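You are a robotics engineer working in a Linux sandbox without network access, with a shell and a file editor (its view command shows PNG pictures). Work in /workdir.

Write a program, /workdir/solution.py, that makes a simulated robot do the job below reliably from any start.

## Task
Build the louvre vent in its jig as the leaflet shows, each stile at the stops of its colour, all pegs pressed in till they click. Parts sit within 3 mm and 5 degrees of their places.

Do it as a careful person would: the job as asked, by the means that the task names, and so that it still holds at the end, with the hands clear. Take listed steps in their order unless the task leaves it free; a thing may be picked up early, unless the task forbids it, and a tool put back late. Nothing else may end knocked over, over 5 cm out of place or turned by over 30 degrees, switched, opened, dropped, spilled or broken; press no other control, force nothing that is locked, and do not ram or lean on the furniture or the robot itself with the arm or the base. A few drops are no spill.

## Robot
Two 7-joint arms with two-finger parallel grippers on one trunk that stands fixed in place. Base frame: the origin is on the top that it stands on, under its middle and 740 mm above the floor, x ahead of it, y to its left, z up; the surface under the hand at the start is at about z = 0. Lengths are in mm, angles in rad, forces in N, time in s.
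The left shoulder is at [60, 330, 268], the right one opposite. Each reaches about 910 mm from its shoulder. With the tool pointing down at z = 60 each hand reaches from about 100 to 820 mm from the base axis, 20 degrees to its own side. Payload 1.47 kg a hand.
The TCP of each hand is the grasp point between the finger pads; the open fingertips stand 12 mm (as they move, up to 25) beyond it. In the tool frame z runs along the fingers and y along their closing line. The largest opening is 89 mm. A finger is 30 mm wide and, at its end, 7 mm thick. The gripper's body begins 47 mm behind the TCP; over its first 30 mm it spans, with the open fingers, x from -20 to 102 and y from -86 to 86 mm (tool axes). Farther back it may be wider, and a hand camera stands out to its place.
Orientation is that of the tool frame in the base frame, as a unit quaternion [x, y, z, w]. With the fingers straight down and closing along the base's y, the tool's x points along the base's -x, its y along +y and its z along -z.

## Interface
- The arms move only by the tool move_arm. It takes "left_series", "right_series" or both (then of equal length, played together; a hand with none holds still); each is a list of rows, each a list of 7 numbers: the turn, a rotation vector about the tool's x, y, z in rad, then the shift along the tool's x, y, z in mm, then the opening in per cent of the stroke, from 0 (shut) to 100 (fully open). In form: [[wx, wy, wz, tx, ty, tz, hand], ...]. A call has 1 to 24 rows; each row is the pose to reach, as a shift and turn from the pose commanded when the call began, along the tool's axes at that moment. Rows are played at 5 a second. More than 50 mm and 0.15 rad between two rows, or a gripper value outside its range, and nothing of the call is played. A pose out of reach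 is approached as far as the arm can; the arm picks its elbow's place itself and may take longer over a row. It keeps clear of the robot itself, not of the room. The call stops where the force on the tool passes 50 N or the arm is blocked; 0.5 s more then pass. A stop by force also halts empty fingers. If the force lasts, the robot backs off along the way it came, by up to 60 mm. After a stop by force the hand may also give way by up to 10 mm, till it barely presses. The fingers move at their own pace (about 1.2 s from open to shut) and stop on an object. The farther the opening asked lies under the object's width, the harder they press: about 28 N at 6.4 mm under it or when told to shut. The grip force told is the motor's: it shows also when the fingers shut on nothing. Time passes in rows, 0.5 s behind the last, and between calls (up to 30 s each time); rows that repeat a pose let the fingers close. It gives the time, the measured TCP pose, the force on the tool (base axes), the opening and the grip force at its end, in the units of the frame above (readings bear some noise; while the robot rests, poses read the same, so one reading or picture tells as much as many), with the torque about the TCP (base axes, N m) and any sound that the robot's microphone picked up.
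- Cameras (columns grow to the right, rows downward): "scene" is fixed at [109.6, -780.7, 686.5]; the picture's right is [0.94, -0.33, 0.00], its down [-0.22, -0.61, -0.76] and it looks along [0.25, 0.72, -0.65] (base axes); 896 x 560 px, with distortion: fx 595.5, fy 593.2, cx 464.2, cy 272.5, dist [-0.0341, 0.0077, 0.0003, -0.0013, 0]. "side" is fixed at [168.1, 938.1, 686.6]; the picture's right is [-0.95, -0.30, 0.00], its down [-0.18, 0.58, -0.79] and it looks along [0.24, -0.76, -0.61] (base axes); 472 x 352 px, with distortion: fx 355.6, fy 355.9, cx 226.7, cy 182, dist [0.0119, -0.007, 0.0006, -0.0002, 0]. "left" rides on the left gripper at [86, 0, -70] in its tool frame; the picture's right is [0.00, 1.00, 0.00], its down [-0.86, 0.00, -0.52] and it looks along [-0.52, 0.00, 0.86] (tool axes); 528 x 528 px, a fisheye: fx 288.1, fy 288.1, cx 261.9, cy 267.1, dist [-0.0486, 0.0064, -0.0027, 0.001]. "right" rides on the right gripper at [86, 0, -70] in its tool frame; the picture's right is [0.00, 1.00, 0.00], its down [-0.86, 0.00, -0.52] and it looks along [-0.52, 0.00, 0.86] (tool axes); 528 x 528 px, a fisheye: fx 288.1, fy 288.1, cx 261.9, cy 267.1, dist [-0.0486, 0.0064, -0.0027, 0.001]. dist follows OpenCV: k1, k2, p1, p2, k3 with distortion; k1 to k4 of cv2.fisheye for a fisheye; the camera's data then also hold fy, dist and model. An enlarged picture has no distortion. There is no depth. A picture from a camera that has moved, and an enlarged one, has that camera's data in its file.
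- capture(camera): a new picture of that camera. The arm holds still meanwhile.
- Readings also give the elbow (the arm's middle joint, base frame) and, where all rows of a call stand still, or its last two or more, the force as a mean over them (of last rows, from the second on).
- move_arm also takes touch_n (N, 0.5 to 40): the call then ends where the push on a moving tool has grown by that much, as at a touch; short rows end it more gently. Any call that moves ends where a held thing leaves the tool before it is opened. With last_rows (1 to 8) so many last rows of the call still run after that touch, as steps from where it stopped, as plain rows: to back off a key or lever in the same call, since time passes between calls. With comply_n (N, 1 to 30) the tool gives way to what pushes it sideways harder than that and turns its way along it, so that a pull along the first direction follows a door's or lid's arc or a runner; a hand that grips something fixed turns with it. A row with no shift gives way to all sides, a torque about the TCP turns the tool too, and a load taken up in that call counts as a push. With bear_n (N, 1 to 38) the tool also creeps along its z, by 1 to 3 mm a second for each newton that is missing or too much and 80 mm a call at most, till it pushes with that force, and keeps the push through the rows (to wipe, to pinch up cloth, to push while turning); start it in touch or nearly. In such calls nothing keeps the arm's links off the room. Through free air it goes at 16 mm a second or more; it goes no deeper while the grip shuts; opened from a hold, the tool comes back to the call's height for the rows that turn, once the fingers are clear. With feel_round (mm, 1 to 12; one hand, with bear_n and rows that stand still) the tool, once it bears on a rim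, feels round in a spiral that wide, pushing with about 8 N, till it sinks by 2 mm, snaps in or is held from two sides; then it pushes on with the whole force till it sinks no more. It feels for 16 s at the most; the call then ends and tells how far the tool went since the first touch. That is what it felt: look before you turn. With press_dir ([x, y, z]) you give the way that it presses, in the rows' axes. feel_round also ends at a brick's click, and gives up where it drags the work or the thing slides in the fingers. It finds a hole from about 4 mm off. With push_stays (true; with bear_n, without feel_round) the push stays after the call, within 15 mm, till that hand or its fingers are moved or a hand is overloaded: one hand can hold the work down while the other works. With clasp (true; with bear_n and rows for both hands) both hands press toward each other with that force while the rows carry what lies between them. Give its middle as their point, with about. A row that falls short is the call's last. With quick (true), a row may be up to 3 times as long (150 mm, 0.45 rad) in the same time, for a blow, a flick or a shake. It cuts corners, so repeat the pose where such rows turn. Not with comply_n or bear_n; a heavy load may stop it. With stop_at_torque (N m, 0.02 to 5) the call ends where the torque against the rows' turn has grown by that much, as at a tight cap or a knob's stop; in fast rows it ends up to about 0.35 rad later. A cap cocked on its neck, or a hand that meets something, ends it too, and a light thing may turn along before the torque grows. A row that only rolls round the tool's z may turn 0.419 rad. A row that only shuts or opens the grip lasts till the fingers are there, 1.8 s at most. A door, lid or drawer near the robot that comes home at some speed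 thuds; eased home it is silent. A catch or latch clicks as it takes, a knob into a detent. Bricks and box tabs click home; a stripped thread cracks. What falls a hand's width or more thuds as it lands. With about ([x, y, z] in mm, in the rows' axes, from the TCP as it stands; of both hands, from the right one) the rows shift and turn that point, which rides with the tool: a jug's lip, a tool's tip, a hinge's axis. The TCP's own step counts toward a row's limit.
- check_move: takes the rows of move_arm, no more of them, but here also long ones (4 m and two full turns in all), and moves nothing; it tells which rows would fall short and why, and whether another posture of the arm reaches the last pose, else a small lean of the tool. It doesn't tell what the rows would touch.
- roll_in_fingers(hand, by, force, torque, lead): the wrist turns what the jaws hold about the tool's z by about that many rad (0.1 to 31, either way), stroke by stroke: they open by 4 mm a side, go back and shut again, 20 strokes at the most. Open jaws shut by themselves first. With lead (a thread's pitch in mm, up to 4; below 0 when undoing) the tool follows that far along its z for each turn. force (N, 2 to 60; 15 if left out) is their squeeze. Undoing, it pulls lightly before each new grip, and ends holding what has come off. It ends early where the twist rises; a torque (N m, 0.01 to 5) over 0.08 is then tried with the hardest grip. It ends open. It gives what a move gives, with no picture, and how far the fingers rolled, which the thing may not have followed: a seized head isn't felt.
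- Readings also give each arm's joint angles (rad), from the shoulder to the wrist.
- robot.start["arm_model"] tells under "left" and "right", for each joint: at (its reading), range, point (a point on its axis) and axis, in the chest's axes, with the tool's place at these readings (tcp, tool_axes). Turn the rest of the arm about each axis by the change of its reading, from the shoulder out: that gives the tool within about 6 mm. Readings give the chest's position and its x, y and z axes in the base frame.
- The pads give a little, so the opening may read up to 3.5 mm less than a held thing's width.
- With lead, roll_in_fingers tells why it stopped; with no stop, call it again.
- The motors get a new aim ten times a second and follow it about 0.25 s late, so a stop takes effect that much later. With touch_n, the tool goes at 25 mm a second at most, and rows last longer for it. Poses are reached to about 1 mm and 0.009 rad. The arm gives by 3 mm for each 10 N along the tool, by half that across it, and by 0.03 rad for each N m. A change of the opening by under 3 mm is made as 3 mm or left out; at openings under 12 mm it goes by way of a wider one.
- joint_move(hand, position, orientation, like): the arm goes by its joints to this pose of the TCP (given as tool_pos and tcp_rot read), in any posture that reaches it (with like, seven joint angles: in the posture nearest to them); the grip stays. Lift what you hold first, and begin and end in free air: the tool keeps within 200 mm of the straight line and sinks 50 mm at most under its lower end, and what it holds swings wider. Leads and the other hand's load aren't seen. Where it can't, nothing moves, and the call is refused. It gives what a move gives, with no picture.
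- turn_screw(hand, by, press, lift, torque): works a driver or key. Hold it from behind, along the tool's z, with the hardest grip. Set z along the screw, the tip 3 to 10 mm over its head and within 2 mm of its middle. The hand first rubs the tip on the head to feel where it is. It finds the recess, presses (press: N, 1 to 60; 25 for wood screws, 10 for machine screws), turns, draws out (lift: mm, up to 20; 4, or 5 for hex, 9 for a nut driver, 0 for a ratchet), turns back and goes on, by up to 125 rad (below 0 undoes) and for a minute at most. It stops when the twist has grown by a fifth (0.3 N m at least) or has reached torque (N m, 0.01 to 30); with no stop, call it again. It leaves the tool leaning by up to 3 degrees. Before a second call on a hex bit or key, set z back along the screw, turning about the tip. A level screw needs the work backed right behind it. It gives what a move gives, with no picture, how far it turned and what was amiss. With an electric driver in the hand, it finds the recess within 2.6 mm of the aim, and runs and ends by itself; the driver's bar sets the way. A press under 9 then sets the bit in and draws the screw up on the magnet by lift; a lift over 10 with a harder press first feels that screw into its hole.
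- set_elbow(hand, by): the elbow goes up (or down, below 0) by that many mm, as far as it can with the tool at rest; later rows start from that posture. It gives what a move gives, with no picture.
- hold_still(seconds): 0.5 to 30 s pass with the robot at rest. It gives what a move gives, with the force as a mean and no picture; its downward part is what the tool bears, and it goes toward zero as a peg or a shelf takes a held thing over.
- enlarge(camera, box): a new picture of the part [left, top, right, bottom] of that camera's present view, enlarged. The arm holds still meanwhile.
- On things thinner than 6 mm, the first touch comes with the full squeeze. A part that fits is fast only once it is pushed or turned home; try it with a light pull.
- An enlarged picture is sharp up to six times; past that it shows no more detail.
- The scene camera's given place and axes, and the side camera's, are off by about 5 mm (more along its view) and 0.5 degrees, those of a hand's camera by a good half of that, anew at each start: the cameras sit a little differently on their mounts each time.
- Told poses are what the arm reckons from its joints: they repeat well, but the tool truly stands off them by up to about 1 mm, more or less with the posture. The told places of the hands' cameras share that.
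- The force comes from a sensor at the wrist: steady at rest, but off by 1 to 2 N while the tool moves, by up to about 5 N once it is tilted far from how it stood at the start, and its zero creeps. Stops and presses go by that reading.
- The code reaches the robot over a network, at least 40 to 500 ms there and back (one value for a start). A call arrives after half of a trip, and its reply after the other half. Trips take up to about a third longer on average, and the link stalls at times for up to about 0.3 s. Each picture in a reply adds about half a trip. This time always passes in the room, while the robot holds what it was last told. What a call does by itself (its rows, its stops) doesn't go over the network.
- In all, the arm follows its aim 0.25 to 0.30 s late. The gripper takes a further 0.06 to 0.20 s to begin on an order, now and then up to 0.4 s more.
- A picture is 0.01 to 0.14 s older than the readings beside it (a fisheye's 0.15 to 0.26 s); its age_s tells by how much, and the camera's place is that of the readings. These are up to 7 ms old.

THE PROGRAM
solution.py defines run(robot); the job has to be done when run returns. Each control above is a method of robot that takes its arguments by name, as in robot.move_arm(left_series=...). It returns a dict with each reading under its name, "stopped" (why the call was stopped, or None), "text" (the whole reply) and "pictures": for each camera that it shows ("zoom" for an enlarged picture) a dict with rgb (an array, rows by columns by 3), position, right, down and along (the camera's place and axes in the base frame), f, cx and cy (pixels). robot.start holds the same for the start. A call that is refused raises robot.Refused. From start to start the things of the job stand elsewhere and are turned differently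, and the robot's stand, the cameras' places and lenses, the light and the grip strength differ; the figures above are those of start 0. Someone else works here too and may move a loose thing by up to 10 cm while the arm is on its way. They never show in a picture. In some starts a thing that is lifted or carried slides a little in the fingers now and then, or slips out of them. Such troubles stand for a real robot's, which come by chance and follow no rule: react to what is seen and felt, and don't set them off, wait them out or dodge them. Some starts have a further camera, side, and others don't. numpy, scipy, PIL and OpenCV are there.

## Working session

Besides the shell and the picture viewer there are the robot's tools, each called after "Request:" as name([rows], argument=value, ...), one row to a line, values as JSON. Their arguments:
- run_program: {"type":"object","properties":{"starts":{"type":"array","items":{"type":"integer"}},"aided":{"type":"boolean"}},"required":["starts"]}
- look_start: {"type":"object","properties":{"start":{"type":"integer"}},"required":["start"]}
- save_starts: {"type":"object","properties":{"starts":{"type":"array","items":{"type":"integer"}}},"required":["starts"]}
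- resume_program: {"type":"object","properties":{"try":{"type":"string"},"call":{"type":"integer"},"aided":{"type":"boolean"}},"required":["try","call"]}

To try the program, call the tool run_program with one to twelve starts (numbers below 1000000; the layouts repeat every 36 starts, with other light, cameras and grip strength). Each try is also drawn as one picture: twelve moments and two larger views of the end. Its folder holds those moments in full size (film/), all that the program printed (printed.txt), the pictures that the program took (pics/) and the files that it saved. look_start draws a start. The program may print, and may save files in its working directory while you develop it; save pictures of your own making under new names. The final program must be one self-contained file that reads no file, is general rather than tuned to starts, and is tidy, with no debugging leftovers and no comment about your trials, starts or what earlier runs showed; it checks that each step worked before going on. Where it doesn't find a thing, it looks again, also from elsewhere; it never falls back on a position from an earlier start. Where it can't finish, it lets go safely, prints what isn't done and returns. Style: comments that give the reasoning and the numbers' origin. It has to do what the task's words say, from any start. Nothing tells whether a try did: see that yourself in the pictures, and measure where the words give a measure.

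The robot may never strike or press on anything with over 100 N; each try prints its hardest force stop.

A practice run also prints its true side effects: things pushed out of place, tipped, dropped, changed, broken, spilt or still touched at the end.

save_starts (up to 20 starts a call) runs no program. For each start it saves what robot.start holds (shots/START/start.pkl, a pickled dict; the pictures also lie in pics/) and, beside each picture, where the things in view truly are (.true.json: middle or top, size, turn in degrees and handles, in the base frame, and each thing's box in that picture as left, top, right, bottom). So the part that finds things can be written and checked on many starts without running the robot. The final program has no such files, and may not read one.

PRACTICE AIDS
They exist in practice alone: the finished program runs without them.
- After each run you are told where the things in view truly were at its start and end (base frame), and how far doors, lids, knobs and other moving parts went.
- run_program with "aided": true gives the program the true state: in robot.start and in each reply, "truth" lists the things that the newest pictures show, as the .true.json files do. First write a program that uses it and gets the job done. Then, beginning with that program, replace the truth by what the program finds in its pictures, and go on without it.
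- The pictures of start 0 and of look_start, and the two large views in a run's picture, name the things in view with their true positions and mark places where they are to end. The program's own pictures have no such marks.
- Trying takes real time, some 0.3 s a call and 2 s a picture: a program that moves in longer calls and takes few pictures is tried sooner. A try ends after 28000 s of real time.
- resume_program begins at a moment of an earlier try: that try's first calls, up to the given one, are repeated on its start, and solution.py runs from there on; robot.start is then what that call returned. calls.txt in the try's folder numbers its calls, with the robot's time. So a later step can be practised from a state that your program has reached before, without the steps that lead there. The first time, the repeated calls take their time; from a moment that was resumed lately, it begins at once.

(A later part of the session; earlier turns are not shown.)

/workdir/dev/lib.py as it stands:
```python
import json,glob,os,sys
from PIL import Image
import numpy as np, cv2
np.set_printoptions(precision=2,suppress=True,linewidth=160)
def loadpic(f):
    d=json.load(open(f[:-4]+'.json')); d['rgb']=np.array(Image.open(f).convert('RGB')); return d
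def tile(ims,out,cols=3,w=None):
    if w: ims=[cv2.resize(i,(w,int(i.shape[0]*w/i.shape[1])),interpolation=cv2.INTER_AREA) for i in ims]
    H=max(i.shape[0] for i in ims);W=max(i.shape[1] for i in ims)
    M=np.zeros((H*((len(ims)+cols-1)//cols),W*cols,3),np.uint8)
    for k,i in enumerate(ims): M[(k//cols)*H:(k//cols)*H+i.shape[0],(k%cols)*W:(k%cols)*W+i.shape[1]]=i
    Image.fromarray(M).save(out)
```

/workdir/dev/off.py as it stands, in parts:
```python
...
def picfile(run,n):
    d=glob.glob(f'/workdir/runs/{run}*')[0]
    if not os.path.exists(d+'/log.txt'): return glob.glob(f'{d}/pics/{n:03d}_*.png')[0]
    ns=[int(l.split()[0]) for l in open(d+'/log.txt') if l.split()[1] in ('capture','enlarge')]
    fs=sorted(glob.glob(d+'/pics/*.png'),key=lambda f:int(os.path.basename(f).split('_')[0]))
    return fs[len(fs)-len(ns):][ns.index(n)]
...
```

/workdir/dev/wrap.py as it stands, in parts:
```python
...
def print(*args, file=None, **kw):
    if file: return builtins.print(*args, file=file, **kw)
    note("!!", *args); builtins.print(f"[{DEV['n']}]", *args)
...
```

View /workdir/start0/pics/000_scene.png

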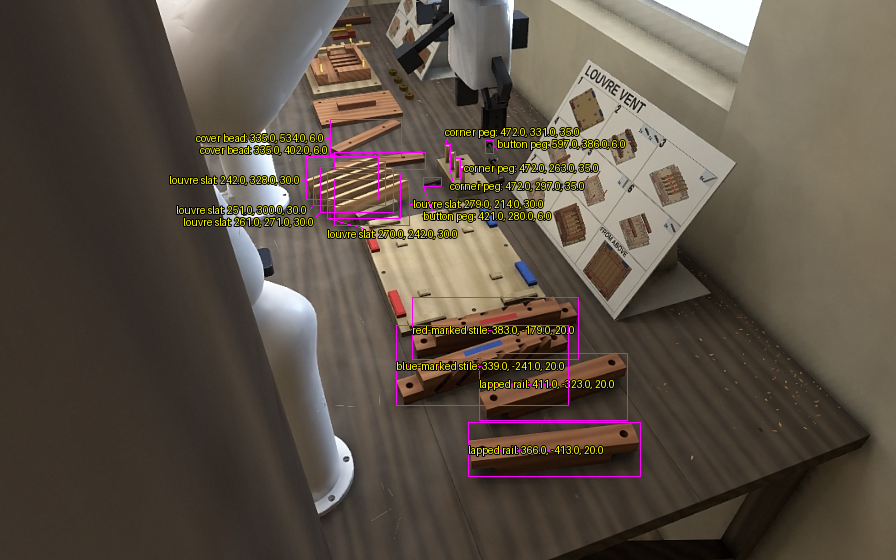

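```bash
cd /workdir && ls shots/1 shots/1/pics; python3 - <<'E'
import json,glob
for f in sorted(glob.glob('/workdir/shots/1/pics/*.true.json')):
    d=json.load(open(f)); print(f); 
    for t in (d if isinstance(d,list) else d.get('things',d)): print('  ',t)
E
cat dev/x7.py | head -50; cat runs/014_start1/notes.txt | tail -70
```

```text
shots/1:
pics
start.pkl

shots/1/pics:
000_left.json
000_left.png
000_left.true.json
000_right.json
000_right.png
000_right.true.json
000_scene.json
000_scene.png
000_scene.true.json
000_side.json
000_side.png
000_side.true.json
/workdir/shots/1/pics/000_left.true.json
   {'name': 'red-marked stile', 'centre': [319.0, -197.0, 20.0], 'size': [264.0, 32.0, 40.0], 'yaw': -4.0, 'tilt': 0, 'foot_top_z': [0.0, 40.0], 'box': [9, 91, 95, 251]}
   {'name': 'lapped rail', 'centre': [286.0, -345.0, 20.0], 'size': [30.0, 214.0, 40.0], 'yaw': 94.0, 'tilt': 0, 'foot_top_z': [0.0, 40.0], 'box': [-36, 104, 41, 238]}
   {'name': 'cover bead', 'centre': [503.0, 403.0, 6.0], 'size': [200.0, 32.0, 12.0], 'yaw': -2.0, 'tilt': 0, 'foot_top_z': [0.0, 12.0], 'box': [362, 214, 406, 314]}
   {'name': 'blue-marked stile', 'centre': [347.0, -257.0, 20.0], 'size': [264.0, 32.0, 40.0], 'yaw': -1.0, 'tilt': 0, 'foot_top_z': [0.0, 40.0], 'box': [-4, 114, 76, 262]}
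   {'name': 'lapped rail', 'centre': [408.0, -412.0, 20.0], 'size': [30.0, 214.0, 40.0], 'yaw': -93.0, 'tilt': 0, 'foot_top_z': [0.0, 40.0], 'box': [-26, 179, 22, 279]}
   {'name': 'cover bead', 'centre': [271.0, 523.0, 6.0], 'size': [200.0, 32.0, 12.0], 'yaw': -49.0, 'tilt': 0, 'foot_top_z': [0.0, 12.0], 'box': [400, 89, 511, 205]}
   {'name': 'louvre slat', 'centre': [320.0, 340.0, 30.0], 'size': [44.0, 164.0, 8.0], 'yaw': 76.0, 'tilt': 90, 'foot_top_z': [8.0, 52.0], 'box': [348, 107, 397, 227]}
   {'name': 'louvre slat', 'centre': [320.0, 310.0, 30.0], 'size': [44.0, 164.0, 8.0], 'yaw': 76.0, 'tilt': 90, 'foot_top_z': [8.0, 52.0], 'box': [331, 105, 374, 225]}
   {'name': 'louvre slat', 'centre': [320.0, 280.0, 30.0], 'size': [44.0, 164.0, 8.0], 'yaw': 76.0, 'tilt': 90, 'foot_top_z': [8.0, 52.0], 'box': [314, 103, 350, 224]}
   {'name': 'louvre slat', 'centre': [320.0, 250.0, 30.0], 'size': [44.0, 164.0, 8.0], 'yaw': 76.0, 'tilt': 90, 'foot_top_z': [8.0, 52.0], 'box': [297, 102, 324, 224]}
   {'name': 'louvre slat', 'centre': [320.0, 220.0, 30.0], 'size': [44.0, 164.0, 8.0], 'yaw': 76.0, 'tilt': 90, 'foot_top_z': [8.0, 52.0], 'box': [280, 101, 298, 223]}
   {'name': 'corner peg', 'centre': [472.0, 331.0, 35.0], 'size': [10.0, 10.0, 54.0], 'yaw': -90.0, 'tilt': 0, 'foot_top_z': [8.0, 62.0], 'box': [348, 254, 361, 272]}
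   {'name': 'button peg', 'centre': [661.0, 226.0, 6.0], 'size': [16.0, 16.0, 38.0], 'yaw': -37.0, 'tilt': 79, 'foot_top_z': [-7.0, 19.0], 'box': [276, 328, 286, 342]}
   {'name': 'corner peg', 'centre': [472.0, 297.0, 35.0], 'size': [10.0, 10.0, 54.0], 'yaw': -90.0, 'tilt': 0, 'foot_top_z': [8.0, 62.0], 'box': [328, 254, 340, 272]}
   {'name': 'button peg', 'centre': [562.0, 325.0, 6.0], 'size': [16.0, 16.0, 38.0], 'yaw': -41.0, 'tilt': 79, 'foot_top_z': [-7.0, 19.0], 'box': [328, 292, 348, 301]}
   {'name': 'corner peg', 'centre': [472.0, 263.0, 35.0], 'size': [10.0, 10.0, 54.0], 'yaw': -90.0, 'tilt': 0, 'foot_top_z': [8.0, 62.0], 'box': [307, 252, 318, 272]}
/workdir/shots/1/pics/000_right.true.json
   {'name': 'red-marked stile', 'centre': [319.0, -197.0, 20.0], 'size': [264.0, 32.0, 40.0], 'yaw': -4.0, 'tilt': 0, 'foot_top_z': [0.0, 40.0], 'box': [213, -11, 265, 210]}
   {'name': 'lapped rail', 'centre': [286.0, -345.0, 20.0], 'size': [30.0, 214.0, 40.0], 'yaw': 94.0, 'tilt': 0, 'foot_top_z': [0.0, 40.0], 'box': [26, -17, 179, 190]}
   {'name': 'cover bead', 'centre': [503.0, 403.0, 6.0], 'size': [200.0, 32.0, 12.0], 'yaw': -2.0, 'tilt': 0, 'foot_top_z': [0.0, 12.0], 'box': [514, 199, 560, 295]}
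   {'name': 'blue-marked stile', 'centre': [347.0, -257.0, 20.0], 'size': [264.0, 32.0, 40.0], 'yaw': -1.0, 'tilt': 0, 'foot_top_z': [0.0, 40.0], 'box': [132, 9, 223, 234]}
   {'name': 'lapped rail', 'centre': [408.0, -412.0, 20.0], 'size': [30.0, 214.0, 40.0], 'yaw': -93.0, 'tilt': 0, 'foot_top_z': [0.0, 40.0], 'box': [29, 89, 122, 266]}
   {'name': 'cover bead', 'centre': [271.0, 523.0, 6.0], 'size': [200.0, 32.0, 12.0], 'yaw': -49.0, 'tilt': 0, 'foot_top_z': [0.0, 12.0]}
   {'name': 'louvre slat', 'centre': [320.0, 340.0, 30.0], 'size': [44.0, 164.0, 8.0], 'yaw': 76.0, 'tilt': 90, 'foot_top_z': [8.0, 52.0], 'box': [540, 155, 568, 219]}
   {'name': 'louvre slat', 'centre': [320.0, 310.0, 30.0], 'size': [44.0, 164.0, 8.0], 'yaw': 76.0, 'tilt': 90, 'foot_top_z': [8.0, 52.0], 'box': [526, 130, 568, 219]}
   {'name': 'louvre slat', 'centre': [320.0, 280.0, 30.0], 'size': [44.0, 164.0, 8.0], 'yaw': 76.0, 'tilt': 90, 'foot_top_z': [8.0, 52.0], 'box': [509, 102, 568, 219]}
   {'name': 'louvre slat', 'centre': [320.0, 250.0, 30.0], 'size': [44.0, 164.0, 8.0], 'yaw': 76.0, 'tilt': 90, 'foot_top_z': [8.0, 52.0], 'box': [492, 78, 568, 219]}
   {'name': 'louvre slat', 'centre': [320.0, 220.0, 30.0], 'size': [44.0, 164.0, 8.0], 'yaw': 76.0, 'tilt': 90, 'foot_top_z': [8.0, 52.0], 'box': [469, 64, 567, 218]}
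   {'name': 'corner peg', 'centre': [472.0, 331.0, 35.0], 'size': [10.0, 10.0, 54.0], 'yaw': -90.0, 'tilt': 0, 'foot_top_z': [8.0, 62.0], 'box': [531, 239, 547, 254]}
   {'name': 'button peg', 'centre': [661.0, 226.0, 6.0], 'size': [16.0, 16.0, 38.0], 'yaw': -37.0, 'tilt': 79, 'foot_top_z': [-7.0, 19.0]}
   {'name': 'corner peg', 'centre': [472.0, 297.0, 35.0], 'size': [10.0, 10.0, 54.0], 'yaw': -90.0, 'tilt': 0, 'foot_top_z': [8.0, 62.0], 'box': [522, 237, 540, 254]}
   {'name': 'button peg', 'centre': [562.0, 325.0, 6.0], 'size': [16.0, 16.0, 38.0], 'yaw': -41.0, 'tilt': 79, 'foot_top_z': [-7.0, 19.0], 'box': [505, 274, 519, 283]}
   {'name': 'corner peg', 'centre': [472.0, 263.0, 35.0], 'size': [10.0, 10.0, 54.0], 'yaw': -90.0, 'tilt': 0, 'foot_top_z': [8.0, 62.0], 'box': [513, 236, 531, 253]}
/workdir/shots/1/pics/000_scene.true.json
   {'name': 'red-marked stile', 'centre': [319.0, -197.0, 20.0], 'size': [264.0, 32.0, 40.0], 'yaw': -4.0, 'tilt': 0, 'foot_top_z': [0.0, 40.0], 'box': [326, 174, 434, 232]}
   {'name': 'lapped rail', 'centre': [286.0, -345.0, 20.0], 'size': [30.0, 214.0, 40.0], 'yaw': 94.0, 'tilt': 0, 'foot_top_z': [0.0, 40.0], 'box': [319, 138, 400, 185]}
   {'name': 'cover bead', 'centre': [503.0, 403.0, 6.0], 'size': [200.0, 32.0, 12.0], 'yaw': -2.0, 'tilt': 0, 'foot_top_z': [0.0, 12.0], 'box': [424, 404, 536, 490]}
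   {'name': 'blue-marked stile', 'centre': [347.0, -257.0, 20.0], 'size': [264.0, 32.0, 40.0], 'yaw': -1.0, 'tilt': 0, 'foot_top_z': [0.0, 40.0], 'box': [303, 165, 409, 223]}
   {'name': 'lapped rail', 'centre': [408.0, -412.0, 20.0], 'size': [30.0, 214.0, 40.0], 'yaw': -93.0, 'tilt': 0, 'foot_top_z': [0.0, 40.0], 'box': [257, 148, 346, 189]}
   {'name': 'cover bead', 'centre': [271.0, 523.0, 6.0], 'size': [200.0, 32.0, 12.0], 'yaw': -49.0, 'tilt': 0, 'foot_top_z': [0.0, 12.0], 'box': [573, 398, 698, 440]}
   {'name': 'louvre slat', 'centre': [320.0, 340.0, 30.0], 'size': [44.0, 164.0, 8.0], 'yaw': 76.0, 'tilt': 90, 'foot_top_z': [8.0, 52.0], 'box': [504, 323, 576, 385]}
   {'name': 'louvre slat', 'centre': [320.0, 310.0, 30.0], 'size': [44.0, 164.0, 8.0], 'yaw': 76.0, 'tilt': 90, 'foot_top_z': [8.0, 52.0], 'box': [493, 312, 564, 373]}
   {'name': 'louvre slat', 'centre': [320.0, 280.0, 30.0], 'size': [44.0, 164.0, 8.0], 'yaw': 76.0, 'tilt': 90, 'foot_top_z': [8.0, 52.0], 'box': [482, 302, 553, 362]}
   {'name': 'louvre slat', 'centre': [320.0, 250.0, 30.0], 'size': [44.0, 164.0, 8.0], 'yaw': 76.0, 'tilt': 90, 'foot_top_z': [8.0, 52.0], 'box': [472, 293, 542, 351]}
   {'name': 'louvre slat', 'centre': [320.0, 220.0, 30.0], 'size': [44.0, 164.0, 8.0], 'yaw': 76.0, 'tilt': 90, 'foot_top_z': [8.0, 52.0], 'box': [462, 284, 531, 340]}
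   {'name': 'corner peg', 'centre': [472.0, 331.0, 35.0], 'size': [10.0, 10.0, 54.0], 'yaw': -90.0, 'tilt': 0, 'foot_top_z': [8.0, 62.0], 'box': [467, 384, 474, 402]}
   {'name': 'button peg', 'centre': [661.0, 226.0, 6.0], 'size': [16.0, 16.0, 38.0], 'yaw': -37.0, 'tilt': 79, 'foot_top_z': [-7.0, 19.0], 'box': [332, 409, 352, 429]}
   {'name': 'corner peg', 'centre': [472.0, 297.0, 35.0], 'size': [10.0, 10.0, 54.0], 'yaw': -90.0, 'tilt': 0, 'foot_top_z': [8.0, 62.0], 'box': [455, 370, 461, 388]}
   {'name': 'button peg', 'centre': [562.0, 325.0, 6.0], 'size': [16.0, 16.0, 38.0], 'yaw': -41.0, 'tilt': 79, 'foot_top_z': [-7.0, 19.0], 'box': [417, 422, 434, 441]}
   {'name': 'corner peg', 'centre': [472.0, 263.0, 35.0], 'size': [10.0, 10.0, 54.0], 'yaw': -90.0, 'tilt': 0, 'foot_top_z': [8.0, 62.0], 'box': [442, 356, 449, 375]}
/workdir/shots/1/pics/000_side.true.json
   {'name': 'red-marked stile', 'centre': [319.0, -197.0, 20.0], 'size': [264.0, 32.0, 40.0], 'yaw': -4.0, 'tilt': 0, 'foot_top_z': [0.0, 40.0], 'box': [288, 157, 372, 185]}
   {'name': 'lapped rail', 'centre': [286.0, -345.0, 20.0], 'size': [30.0, 214.0, 40.0], 'yaw': 94.0, 'tilt': 0, 'foot_top_z': [0.0, 40.0], 'box': [324, 150, 373, 167]}
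   {'name': 'cover bead', 'centre': [503.0, 403.0, 6.0], 'size': [200.0, 32.0, 12.0], 'yaw': -2.0, 'tilt': 0, 'foot_top_z': [0.0, 12.0], 'box': [91, 221, 183, 256]}
   {'name': 'blue-marked stile', 'centre': [347.0, -257.0, 20.0], 'size': [264.0, 32.0, 40.0], 'yaw': -1.0, 'tilt': 0, 'foot_top_z': [0.0, 40.0], 'box': [287, 152, 369, 166]}
   {'name': 'lapped rail', 'centre': [408.0, -412.0, 20.0], 'size': [30.0, 214.0, 40.0], 'yaw': -93.0, 'tilt': 0, 'foot_top_z': [0.0, 40.0], 'box': [296, 140, 362, 155]}
   {'name': 'cover bead', 'centre': [271.0, 523.0, 6.0], 'size': [200.0, 32.0, 12.0], 'yaw': -49.0, 'tilt': 0, 'foot_top_z': [0.0, 12.0], 'box': [187, 264, 232, 355]}
   {'name': 'louvre slat', 'centre': [320.0, 340.0, 30.0], 'size': [44.0, 164.0, 8.0], 'yaw': 76.0, 'tilt': 90, 'foot_top_z': [8.0, 52.0], 'box': [199, 213, 283, 256]}
   {'name': 'louvre slat', 'centre': [320.0, 310.0, 30.0], 'size': [44.0, 164.0, 8.0], 'yaw': 76.0, 'tilt': 90, 'foot_top_z': [8.0, 52.0], 'box': [208, 209, 291, 249]}
   {'name': 'louvre slat', 'centre': [320.0, 280.0, 30.0], 'size': [44.0, 164.0, 8.0], 'yaw': 76.0, 'tilt': 90, 'foot_top_z': [8.0, 52.0], 'box': [217, 204, 297, 244]}
   {'name': 'louvre slat', 'centre': [320.0, 250.0, 30.0], 'size': [44.0, 164.0, 8.0], 'yaw': 76.0, 'tilt': 90, 'foot_top_z': [8.0, 52.0], 'box': [224, 199, 303, 238]}
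   {'name': 'louvre slat', 'centre': [320.0, 220.0, 30.0], 'size': [44.0, 164.0, 8.0], 'yaw': 76.0, 'tilt': 90, 'foot_top_z': [8.0, 52.0], 'box': [232, 195, 309, 232]}
   {'name': 'corner peg', 'centre': [472.0, 331.0, 35.0], 'size': [10.0, 10.0, 54.0], 'yaw': -90.0, 'tilt': 0, 'foot_top_z': [8.0, 62.0], 'box': [169, 199, 175, 222]}
   {'name': 'button peg', 'centre': [661.0, 226.0, 6.0], 'size': [16.0, 16.0, 38.0], 'yaw': -37.0, 'tilt': 79, 'foot_top_z': [-7.0, 19.0], 'box': [128, 193, 143, 199]}
   {'name': 'corner peg', 'centre': [472.0, 297.0, 35.0], 'size': [10.0, 10.0, 54.0], 'yaw': -90.0, 'tilt': 0, 'foot_top_z': [8.0, 62.0], 'box': [179, 194, 185, 216]}
   {'name': 'button peg', 'centre': [562.0, 325.0, 6.0], 'size': [16.0, 16.0, 38.0], 'yaw': -41.0, 'tilt': 79, 'foot_top_z': [-7.0, 19.0], 'box': [131, 214, 146, 223]}
   {'name': 'corner peg', 'centre': [472.0, 263.0, 35.0], 'size': [10.0, 10.0, 54.0], 'yaw': -90.0, 'tilt': 0, 'foot_top_z': [8.0, 62.0], 'box': [189, 190, 195, 211]}
from off import *
np.set_printoptions(precision=1,suppress=True,linewidth=200)
ims=[]
for run,ns in (('014_start5',(96,147,164,185)),('014_start2',(112,164,190))):
  for n,kind,shape,arm,grip,wd,rest in events(run):
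    if n not in ns or kind!='held': continue
    v=getview(run,n,arm,wd[0]); guess=v.tool@inv(grip)
    p,s=fit([v],shape,guess,[0.01,0,0.01,3,0.7,2],3)
    im=overlay(v,[],6); col=[]
    _,px,*_=drawn_edges(v,shape,p,())
    for u in px[::3]: cv2.circle(im,tuple(np.round((u+0.5)*6-0.5).astype(int)),1,(0,255,0),-1)
    for x in (82,-82):
        c=(v.pixels(apply(p,[x,0,22]))*6).astype(int); col.append(im[c[1]-100:c[1]+100,c[0]-110:c[0]+110])
    ims.append(np.vstack(col))
Image.fromarray(np.hstack(ims)).save('/tmp/a.png')
[298]       true-est take [ 0.7  1.2 -0.7]
[303] held 0.78 <[ 0.5 -0.7 -0. ] [-0.7 -0.4  0.4]>
[303] sight 0.59 <[ 0.1 -0.1  0.1] [-0.7 -0.7  0.5]>
[303] holder 0.80 <[ 0. -0.  0.] [1.3 0.  0.1]>
[303]       true-est held [ 0.6  0.5 -0.8]
[305] in 25.00 <[ 0.2  0.1 -0.1] [ -0.    0.1 -24. ]> [-0.7  0.8  3.5]
[308]       true-est freed [-1.6 -0.5  0.2]
[308] ===== 14 corner peg 527s
[312] touch <[ 0.  0. -0.] [-0.4  0.4 -9.7]> [0.  0.1 0. ]
[313] press <[ 0.5  0.6 -0.2] [1.6 0.2 0.5]> [-1.2  2.3 22.4] 1
[314] ===== 15 corner peg 542s
[319] touch <[0.2 0.4 0. ] [ 1.5  0.4 -9.7]> [0.3 0.  0.3]
[320] press <[-0.1  0.3  0.1] [2.8 0.6 1.2]> [-0.3 -0.7 20.9] 1
[321] ===== 16 corner peg 563s
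[326] touch <[ 0.3 -0.1 -0.1] [ -1.2   0.6 -10.9]> [0.  0.  0.2]
[327] press <[ 0.5  0.2 -0.1] [ 0.1 -2.  -1.8]> [-0.3  0.2 20.6] 1
[328] ===== 17 corner peg 585s
[332] touch <[-0.3  0.1  0.1] [ -0.5  -0.5 -11.4]> [0.  0.  0.1]
[333] press <[ 0.6  0.2 -0. ] [-0.4 -3.2  0.1]> [-0.3  1.5 21.3] 1
[334] ===== 18 cover bead 602s
[336] take <[  0. 180.   0.] [-0.   0.  26.3]> (32, 46, np.float64(0.0))
[339] confirm cover bead left 0.95 <[0.  0.2 0. ] [ 1.  -0.1 -0.5]>
[339]       true-est take [ 0.5  0.5 -0.4]
[341] confirm cover bead left 0.93 <[-0.  -0.2  0. ] [-0.1 -0.  -0.2]>
[341]       true-est take [ 0.4  0.5 -0.2]
[346] held 0.85 <[ 0.2 -0.   0. ] [ 0.2 -0.2 -0. ]>
[346] sight 0.68 <[-0.   0.1 -0.1] [-0.1  0.4 -0.2]>
[346]       true-est held [-0.  -0.5  0. ]
[348] in <[0.1 0.2 0.1] [-0.3 -0.4  0.2]> [-1.1 -0.4  3.5]
[352] sight 0.68 <[ 0.1  0.1 -0. ] [-0.4 -0.2 -0.1]>
[352]       true-est inspect [ 0.6  0.4 -0.3]
[352] inspect cover bead 0.85 <[0.1 0.4 0. ] [ 0.5 -0.6  0.2]> 1.27
[352] ===== 19 cover bead 634s
[355] take <[  0. 180.   0.] [-0.   0.  26.3]> (32, 46, np.float64(0.0))
[357] confirm cover bead left 0.94 <[ 0.  0. -0.] [ 1.2  0.1 -0.3]>
[357]       true-est take [ 1.   1.2 -0.7]
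[359] confirm cover bead left 0.93 <[ 0.1 -0.2  0. ] [ 0.4  0.2 -0.5]>
[359]       true-est take [ 1.4  1.  -0.2]
[364] held 0.85 <[ 0.2 -0.  -0.2] [-0.3 -0.7 -0.3]>
[364] sight 0.69 <[0.  0.3 0.1] [-0.3  0.5  0.3]>
[364]       true-est held [ 0.   0.1 -0.1]
[366] in <[-0.3  0.1  0.1] [-0.7 -0.9  0.4]> [-0.8  0.2  2.4]
[370] sight 0.67 <[ 0.1  0.1 -0. ] [-0.5  0.3 -0.1]>
[370]       true-est inspect [ 0.7  0.3 -0.3]
[370] inspect cover bead 0.85 <[0.2 0.6 0.1] [-0.4 -0.8  0.9]> 2.32
[370] ===== 20 button peg 662s
[372] take <[ -0.6 149.5   0.2] [-18.7  -0.1  42.9]> (np.float64(16.0), np.float64(26.0), 0.0)
[374] confirm button peg left 0.74 <[-1.8  0.6 -0. ] [ 1.3 -0.6  0.7]>
[374]       true-est take [1.6 0.8 1.7]
[376] confirm button peg left 0.74 <[-0.1  0.7 -0. ] [-0.1 -0.3  0.2]>
[376]       true-est take [1.3 0.5 1.7]
[381] held 0.74 <[-0.7  0.3 -0. ] [ 0.5 -0.3  0.6]>
[381] sight 0.72 <[ 0.2  0.2 -0.1] [ 0.6  1.6 -0. ]>
[381] holder 0.79 <[ 0.  -0.  -0.1] [ 0.  -0.1 -0. ]>
[381]       true-est held [-1.4 -0.3 -0.3]
[383] in 11.16 <[ 0.1 -0.2  0.1] [  0.    0.5 -11.4]> [0.2 0.1 0.3]
[386]       true-est freed [ 2.2  1.5 -4. ]
[386] ===== 21 button peg 696s
[393] take <[  0.5 100.9  -0.4] [-19.6   0.2  22.9]> (np.float64(16.0), np.float64(26.0), 1.5)
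[396] confirm button peg right 0.11 <[ 0.5 -0.1 -0. ] [0.2 0.9 4.3]>
[396] !! button peg: the button peg is not where it was seen
[401] cand button peg [197.05 204.46   6.38] 0.71 1.00 1.00
[401] cand button peg [ 54.68 267.52   6.37] 0.74 0.58 1.00
[401] !! button peg: no hand can get at the button peg
[404] cand button peg [196.81 204.45   6.43] 0.70 1.00 1.00
[404] cand button peg [ 54.48 267.41   6.44] 0.73 0.61 1.00
[404] !! button peg: no hand can get at the button peg
[404] !! button peg: no hand can get at the button peg
[404] !! Traceback (most recent call last): /   File "solution.py", line 1603, in run /     (job.attempt(name, step) if hasattr(job, 'attempt') else step()) /      ~~~~~~~~~~~^^^^^^^^^^^^ /   File "solution.py", line 1494, in attempt /     raise Trouble(name) / <run_path>.Trouble: button peg / 
[405] !! end 21 button peg 730s cpu 55s
```

```bash
cd /workdir && cat > dev/maps.py <<'E'
from lib import *
ims=[]
for s in range(20):
    T={}
    for f in glob.glob(f'/workdir/shots/{s}/pics/*.true.json'):
        for t in json.load(open(f)):
            if 'centre' in t: T[(t['name'],tuple(t['centre']))]=t
    im=np.full((400,640,3),60,np.uint8)
    P=lambda x,y:(int((700-y)/2.2),int((850-x)/2.2))
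    for t in T.values():
        c=np.array(t['centre'][:2]); a=np.radians(t['yaw']); sx,sy=t['size'][:2]
        col={'button peg':(255,60,60),'corner peg':(255,255,0)}.get(t['name'],(200,200,200))
        if t['name']=='louvre slat': sx=8
        if t['name']=='button peg' and t['tilt']>30: sx=38
        R=np.array([[np.cos(a),-np.sin(a)],[np.sin(a),np.cos(a)]])
        cv2.polylines(im,[np.array([P(*(c+R@(u*sx/2,v*sy/2))) for u,v in((1,1),(1,-1),(-1,-1),(-1,1))])],True,col,1)
    for p in((60,330),(60,-330),(0,0)): cv2.circle(im,P(*p),25,(0,255,0),1)
    cv2.putText(im,str(s),(5,20),0,0.7,(255,255,255),2); ims.append(im)
    print(s,[(t['centre'],t['tilt']) for t in T.values() if t['name']=='button peg'])
tile(ims,'/tmp/a.png',4,480)
E
python3 dev/maps.py
```

```text
0 []
1 []
2 []
3 []
4 []
5 []
6 []
7 []
8 []
9 []
10 []
11 []
12 []
13 []
14 []
15 []
16 []
17 []
18 []
19 []
```

View /tmp/a.png

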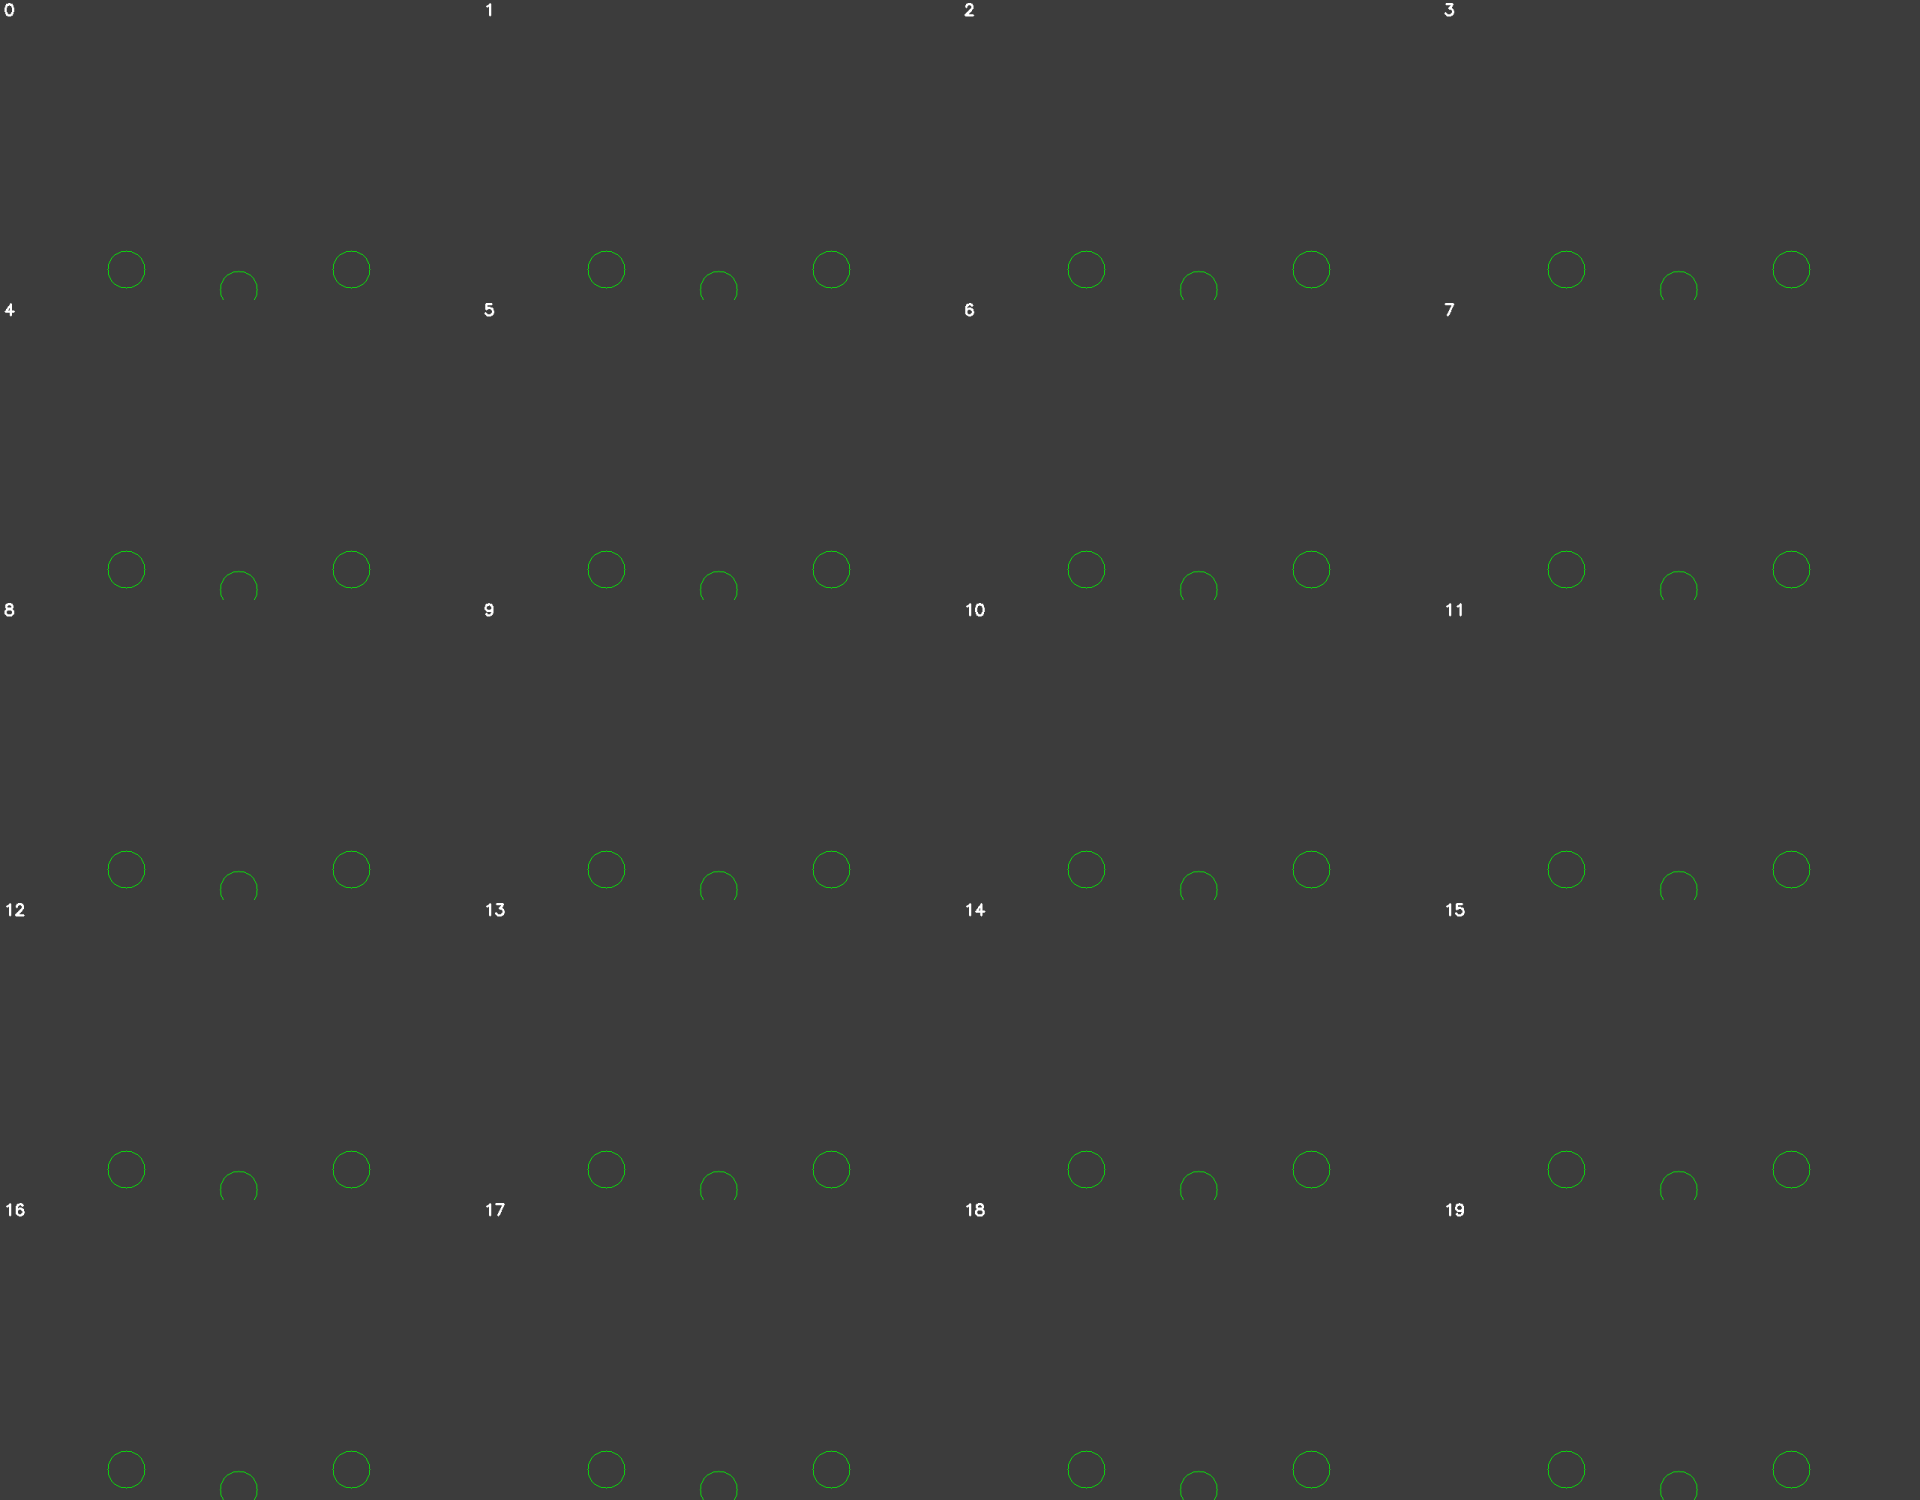

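```bash
cd /workdir && sed -i "s/for t in json.load(open(f)):/for t in json.load(open(f))['things']:/; s/tile(ims,'\/tmp\/a.png',4,480)/tile(ims,'\/tmp\/a.png',4,400)/" dev/maps.py && python3 dev/maps.py
```

```text
0 [([597.0, 386.0, 6.0], 79), ([421.0, 280.0, 6.0], 79)]
1 [([661.0, 226.0, 6.0], 79), ([562.0, 325.0, 6.0], 79)]
2 [([384.0, 290.0, 6.0], 79), ([575.0, 204.0, 6.0], 79)]
3 [([596.0, 294.0, 6.0], 79), ([543.0, 301.0, 6.0], 79)]
4 [([565.0, 368.0, 6.0], 79), ([537.0, 296.0, 8.0], 90)]
5 [([585.0, 323.0, 6.0], 79), ([639.0, 297.0, 6.0], 79)]
6 [([386.0, 269.0, 6.0], 79), ([614.0, 236.0, 6.0], 79)]
7 [([577.0, 350.0, 6.0], 79), ([572.0, 295.0, 6.0], 79)]
8 [([554.0, 333.0, 6.0], 79), ([637.0, 267.0, 6.0], 79)]
9 [([542.0, 389.0, 6.0], 79), ([697.0, 229.0, 6.0], 79)]
10 [([639.0, 330.0, 6.0], 79), ([632.0, 255.0, 6.0], 79)]
11 [([442.0, -72.0, 6.0], 79), ([450.0, 12.0, 6.0], 79)]
12 [([574.0, 394.0, 6.0], 79), ([629.0, 204.0, 6.0], 79)]
13 [([496.0, 394.0, 6.0], 79), ([615.0, 244.0, 6.0], 79)]
14 [([607.0, 354.0, 6.0], 79), ([423.0, 343.0, 6.0], 79)]
15 [([403.0, 333.0, 6.0], 79), ([600.0, 263.0, 6.0], 79)]
16 [([614.0, 380.0, 6.0], 79), ([403.0, 461.0, 6.0], 79)]
17 [([393.0, 297.0, 6.0], 79), ([596.0, 341.0, 6.0], 79)]
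18 [([626.0, 273.0, 6.0], 79), ([496.0, 364.0, 6.0], 79)]
19 [([374.0, -73.0, 6.0], 79), ([485.0, -60.0, 27.0], 0)]
```

```bash
cd /workdir && for r in 014_start1 014_start2 014_start5; do echo $r; grep -n "cand button\|hole \|!!" runs/$r/notes.txt | cut -c1-140; grep -c . runs/$r/log.txt; done; python3 - <<'E'
import sys; sys.path.insert(0,'dev')
from off import *
ims=[]
for r in ('014_start1','014_start2','014_start5'):
    ns=sorted({int(re.match(r'\[(\d+)\]',l)[1]) for l in open(f'runs/{r}/notes.txt') if 'cand button' in l})
    print(ns)
    for n in (ns[0],ns[-1]):
        ims.append(cv2.resize(loadpic(picfile(r,n))['rgb'][:440],None,fx=1.25,fy=1.25,interpolation=cv2.INTER_CUBIC))
tile(ims[::2]+ims[1::2],'/tmp/a.png',3)
E
```

```text
014_start1
18:[49] cand button peg [-116.06  275.84    6.34] 0.53 1.00 1.00
19:[49] cand button peg [-117.18  241.23    6.84] 0.61 1.00 1.00
20:[49] cand button peg [194.71 309.32   6.48] 0.72 1.00 1.00
21:[49] cand button peg [ 62.71 267.99   6.09] 0.66 1.00 1.00
22:[49] cand button peg [ 17.79 241.24   6.52] 0.66 1.00 1.00
23:[49] cand button peg [195.76 204.62   6.62] 0.68 1.00 1.00
24:[49] cand button peg [-116.02  308.67    6.83] 0.50 1.00 1.00
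27:[55] hole -51.00 18 0.76 0.20
28:[55] hole -51.00 -18 0.25 0.14
29:[55] hole -17.00 18 0.83 0.23
30:[55] hole -17.00 -18 0.19 0.12
31:[55] hole 17.00 18 0.94 0.28
32:[55] hole 17.00 -18 0.25 0.10
33:[55] hole 51.00 18 0.69 0.23
34:[55] hole 51.00 -18 0.24 0.11
108:[153] !! slat 4: the slat is not where it was seen
132:[177] !! slat 5: the slat is not where it was seen
166:[223] !! rail: the rail did not come between the fingers
277:[396] !! button peg: the button peg is not where it was seen
278:[401] cand button peg [197.05 204.46   6.38] 0.71 1.00 1.00
279:[401] cand button peg [ 54.68 267.52   6.37] 0.74 0.58 1.00
280:[401] !! button peg: no hand can get at the button peg
281:[404] cand button peg [196.81 204.45   6.43] 0.70 1.00 1.00
282:[404] cand button peg [ 54.48 267.41   6.44] 0.73 0.61 1.00
283:[404] !! button peg: no hand can get at the button peg
284:[404] !! button peg: no hand can get at the button peg
285:[404] !! Traceback (most recent call last): /   File "solution.py", line 1603, in run /     (job.attempt(name, step) if hasattr(job, 'at
286:[405] !! end 21 button peg 730s cpu 55s
405
014_start2
19:[49] cand button peg [ 19.05 274.82   5.87] 0.78 0.90 1.00
20:[49] cand button peg [209.75 189.46   6.39] 0.76 1.00 1.00
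21:[49] cand button peg [ 64.81 211.89   5.98] 0.80 0.46 1.00
22:[49] cand button peg [-102.47  153.98    6.71] 0.54 0.97 1.00
23:[49] cand button peg [ 33.69 163.91   6.45] 0.54 1.00 1.00
24:[49] cand button peg [-395.16  -26.01    6.19] 0.61 0.72 1.00
25:[52] cand button peg [209.46 189.79   6.65] 0.80 1.00 1.00
26:[52] cand button peg [ 19.45 275.58   6.5 ] 0.78 1.00 1.00
27:[52] cand button peg [ 64.78 212.08   6.16] 0.77 0.80 1.00
28:[52] cand button peg [ 19.16 155.27   6.32] 0.64 1.00 1.00
29:[52] cand button peg [-109.56  154.31    7.32] 0.53 0.98 1.00
30:[52] cand button peg [-63.6  150.03   7.27] 0.58 0.87 1.00
31:[55] hole -51.00 18 0.66 0.18
32:[55] hole -51.00 -18 0.27 0.12
33:[55] hole -17.00 18 0.73 0.19
34:[55] hole -17.00 -18 0.31 0.15
35:[55] hole 17.00 18 0.85 0.30
36:[55] hole 17.00 -18 0.39 0.13
37:[55] hole 51.00 18 0.64 0.21
38:[55] hole 51.00 -18 0.46 0.13
71:[98] !! slat 1: the slat did not come between the fingers
93:[124] !! slat 2: the slat did not come between the fingers
116:[150] !! slat 3: the slat did not come between the fingers
139:[176] !! slat 4: the slat did not come between the fingers
163:[200] !! slat 5: the slat is not where it was seen
321:[427] !! button peg: the button peg is not where it was seen
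322:[430] cand button peg [ 33.93 162.96   5.63] 0.82 1.00 1.00
323:[430] cand button peg [ 65.7  211.95   6.2 ] 0.73 0.87 1.00
324:[430] cand button peg [ 36.07 155.06   7.  ] 0.57 1.00 1.00
325:[430] !! button peg: no hand can get at the button peg
326:[430] !! button peg: no hand can get at the button peg
327:[430] !! button peg: no hand can get at the button peg
328:[430] !! Traceback (most recent call last): /   File "solution.py", line 1603, in run /     (job.attempt(name, step) if hasattr(job, 'at
329:[431] !! end 22 button peg 955s cpu 61s
431
014_start5
18:[43] cand button peg [216.81 307.22   6.07] 0.61 1.00 1.00
19:[43] cand button peg [-185.06  264.36    6.53] 0.52 0.76 1.00
20:[43] cand button peg [ 85.09 150.86   6.62] 0.65 0.99 1.00
21:[43] cand button peg [ 36.53 150.62   6.64] 0.54 0.78 1.00
22:[43] cand button peg [-51.78 229.14   6.47] 0.66 1.00 1.00
26:[46] cand button peg [273.73 281.17   6.16] 0.77 1.00 1.00
27:[46] cand button peg [ 92.5  351.12   6.04] 0.77 0.77 1.00
28:[46] cand button peg [ 49.21 156.56   6.41] 0.49 0.86 1.00
29:[46] cand button peg [-103.83  153.73    7.97] 0.51 0.74 1.00
30:[46] cand button peg [221.29 306.44   6.81] 0.57 0.53 1.00
31:[46] cand button peg [107.96 151.71   6.81] 0.53 0.93 1.00
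32:[49] hole -51.00 18 0.74 0.19
33:[49] hole -51.00 -18 0.39 0.89
34:[49] hole -17.00 18 0.86 0.30
35:[49] hole -17.00 -18 0.28 0.12
36:[49] hole 17.00 18 0.98 0.27
37:[49] hole 17.00 -18 0.32 0.09
38:[49] hole 51.00 18 0.70 0.24
39:[49] hole 51.00 -18 0.30 0.10
129:[169] !! slat 5: the slat is not in the fingers as it was
160:[215] !! rail: the rail does not go into its seat
303:[464] !! button peg: the button peg is not where it was seen
304:[468] !! button peg: no button peg was found
305:[471] cand button peg [ 59.68 159.21   6.33] 0.46 1.00 1.00
306:[471] !! button peg: no button peg was found
307:[474] cand button peg [ 60.02 159.19   6.33] 0.50 1.00 1.00
308:[474] cand button peg [ 86.72 160.13   6.95] 0.50 0.66 1.00
309:[474] !! button peg: no button peg was found
310:[474] !! Traceback (most recent call last): /   File "solution.py", line 1603, in run /     (job.attempt(name, step) if hasattr(job, 'at
311:[475] !! end 23 button peg 866s cpu 62s
475
[49, 401, 404]
[49, 52, 430]
[43, 46, 471, 474]
```

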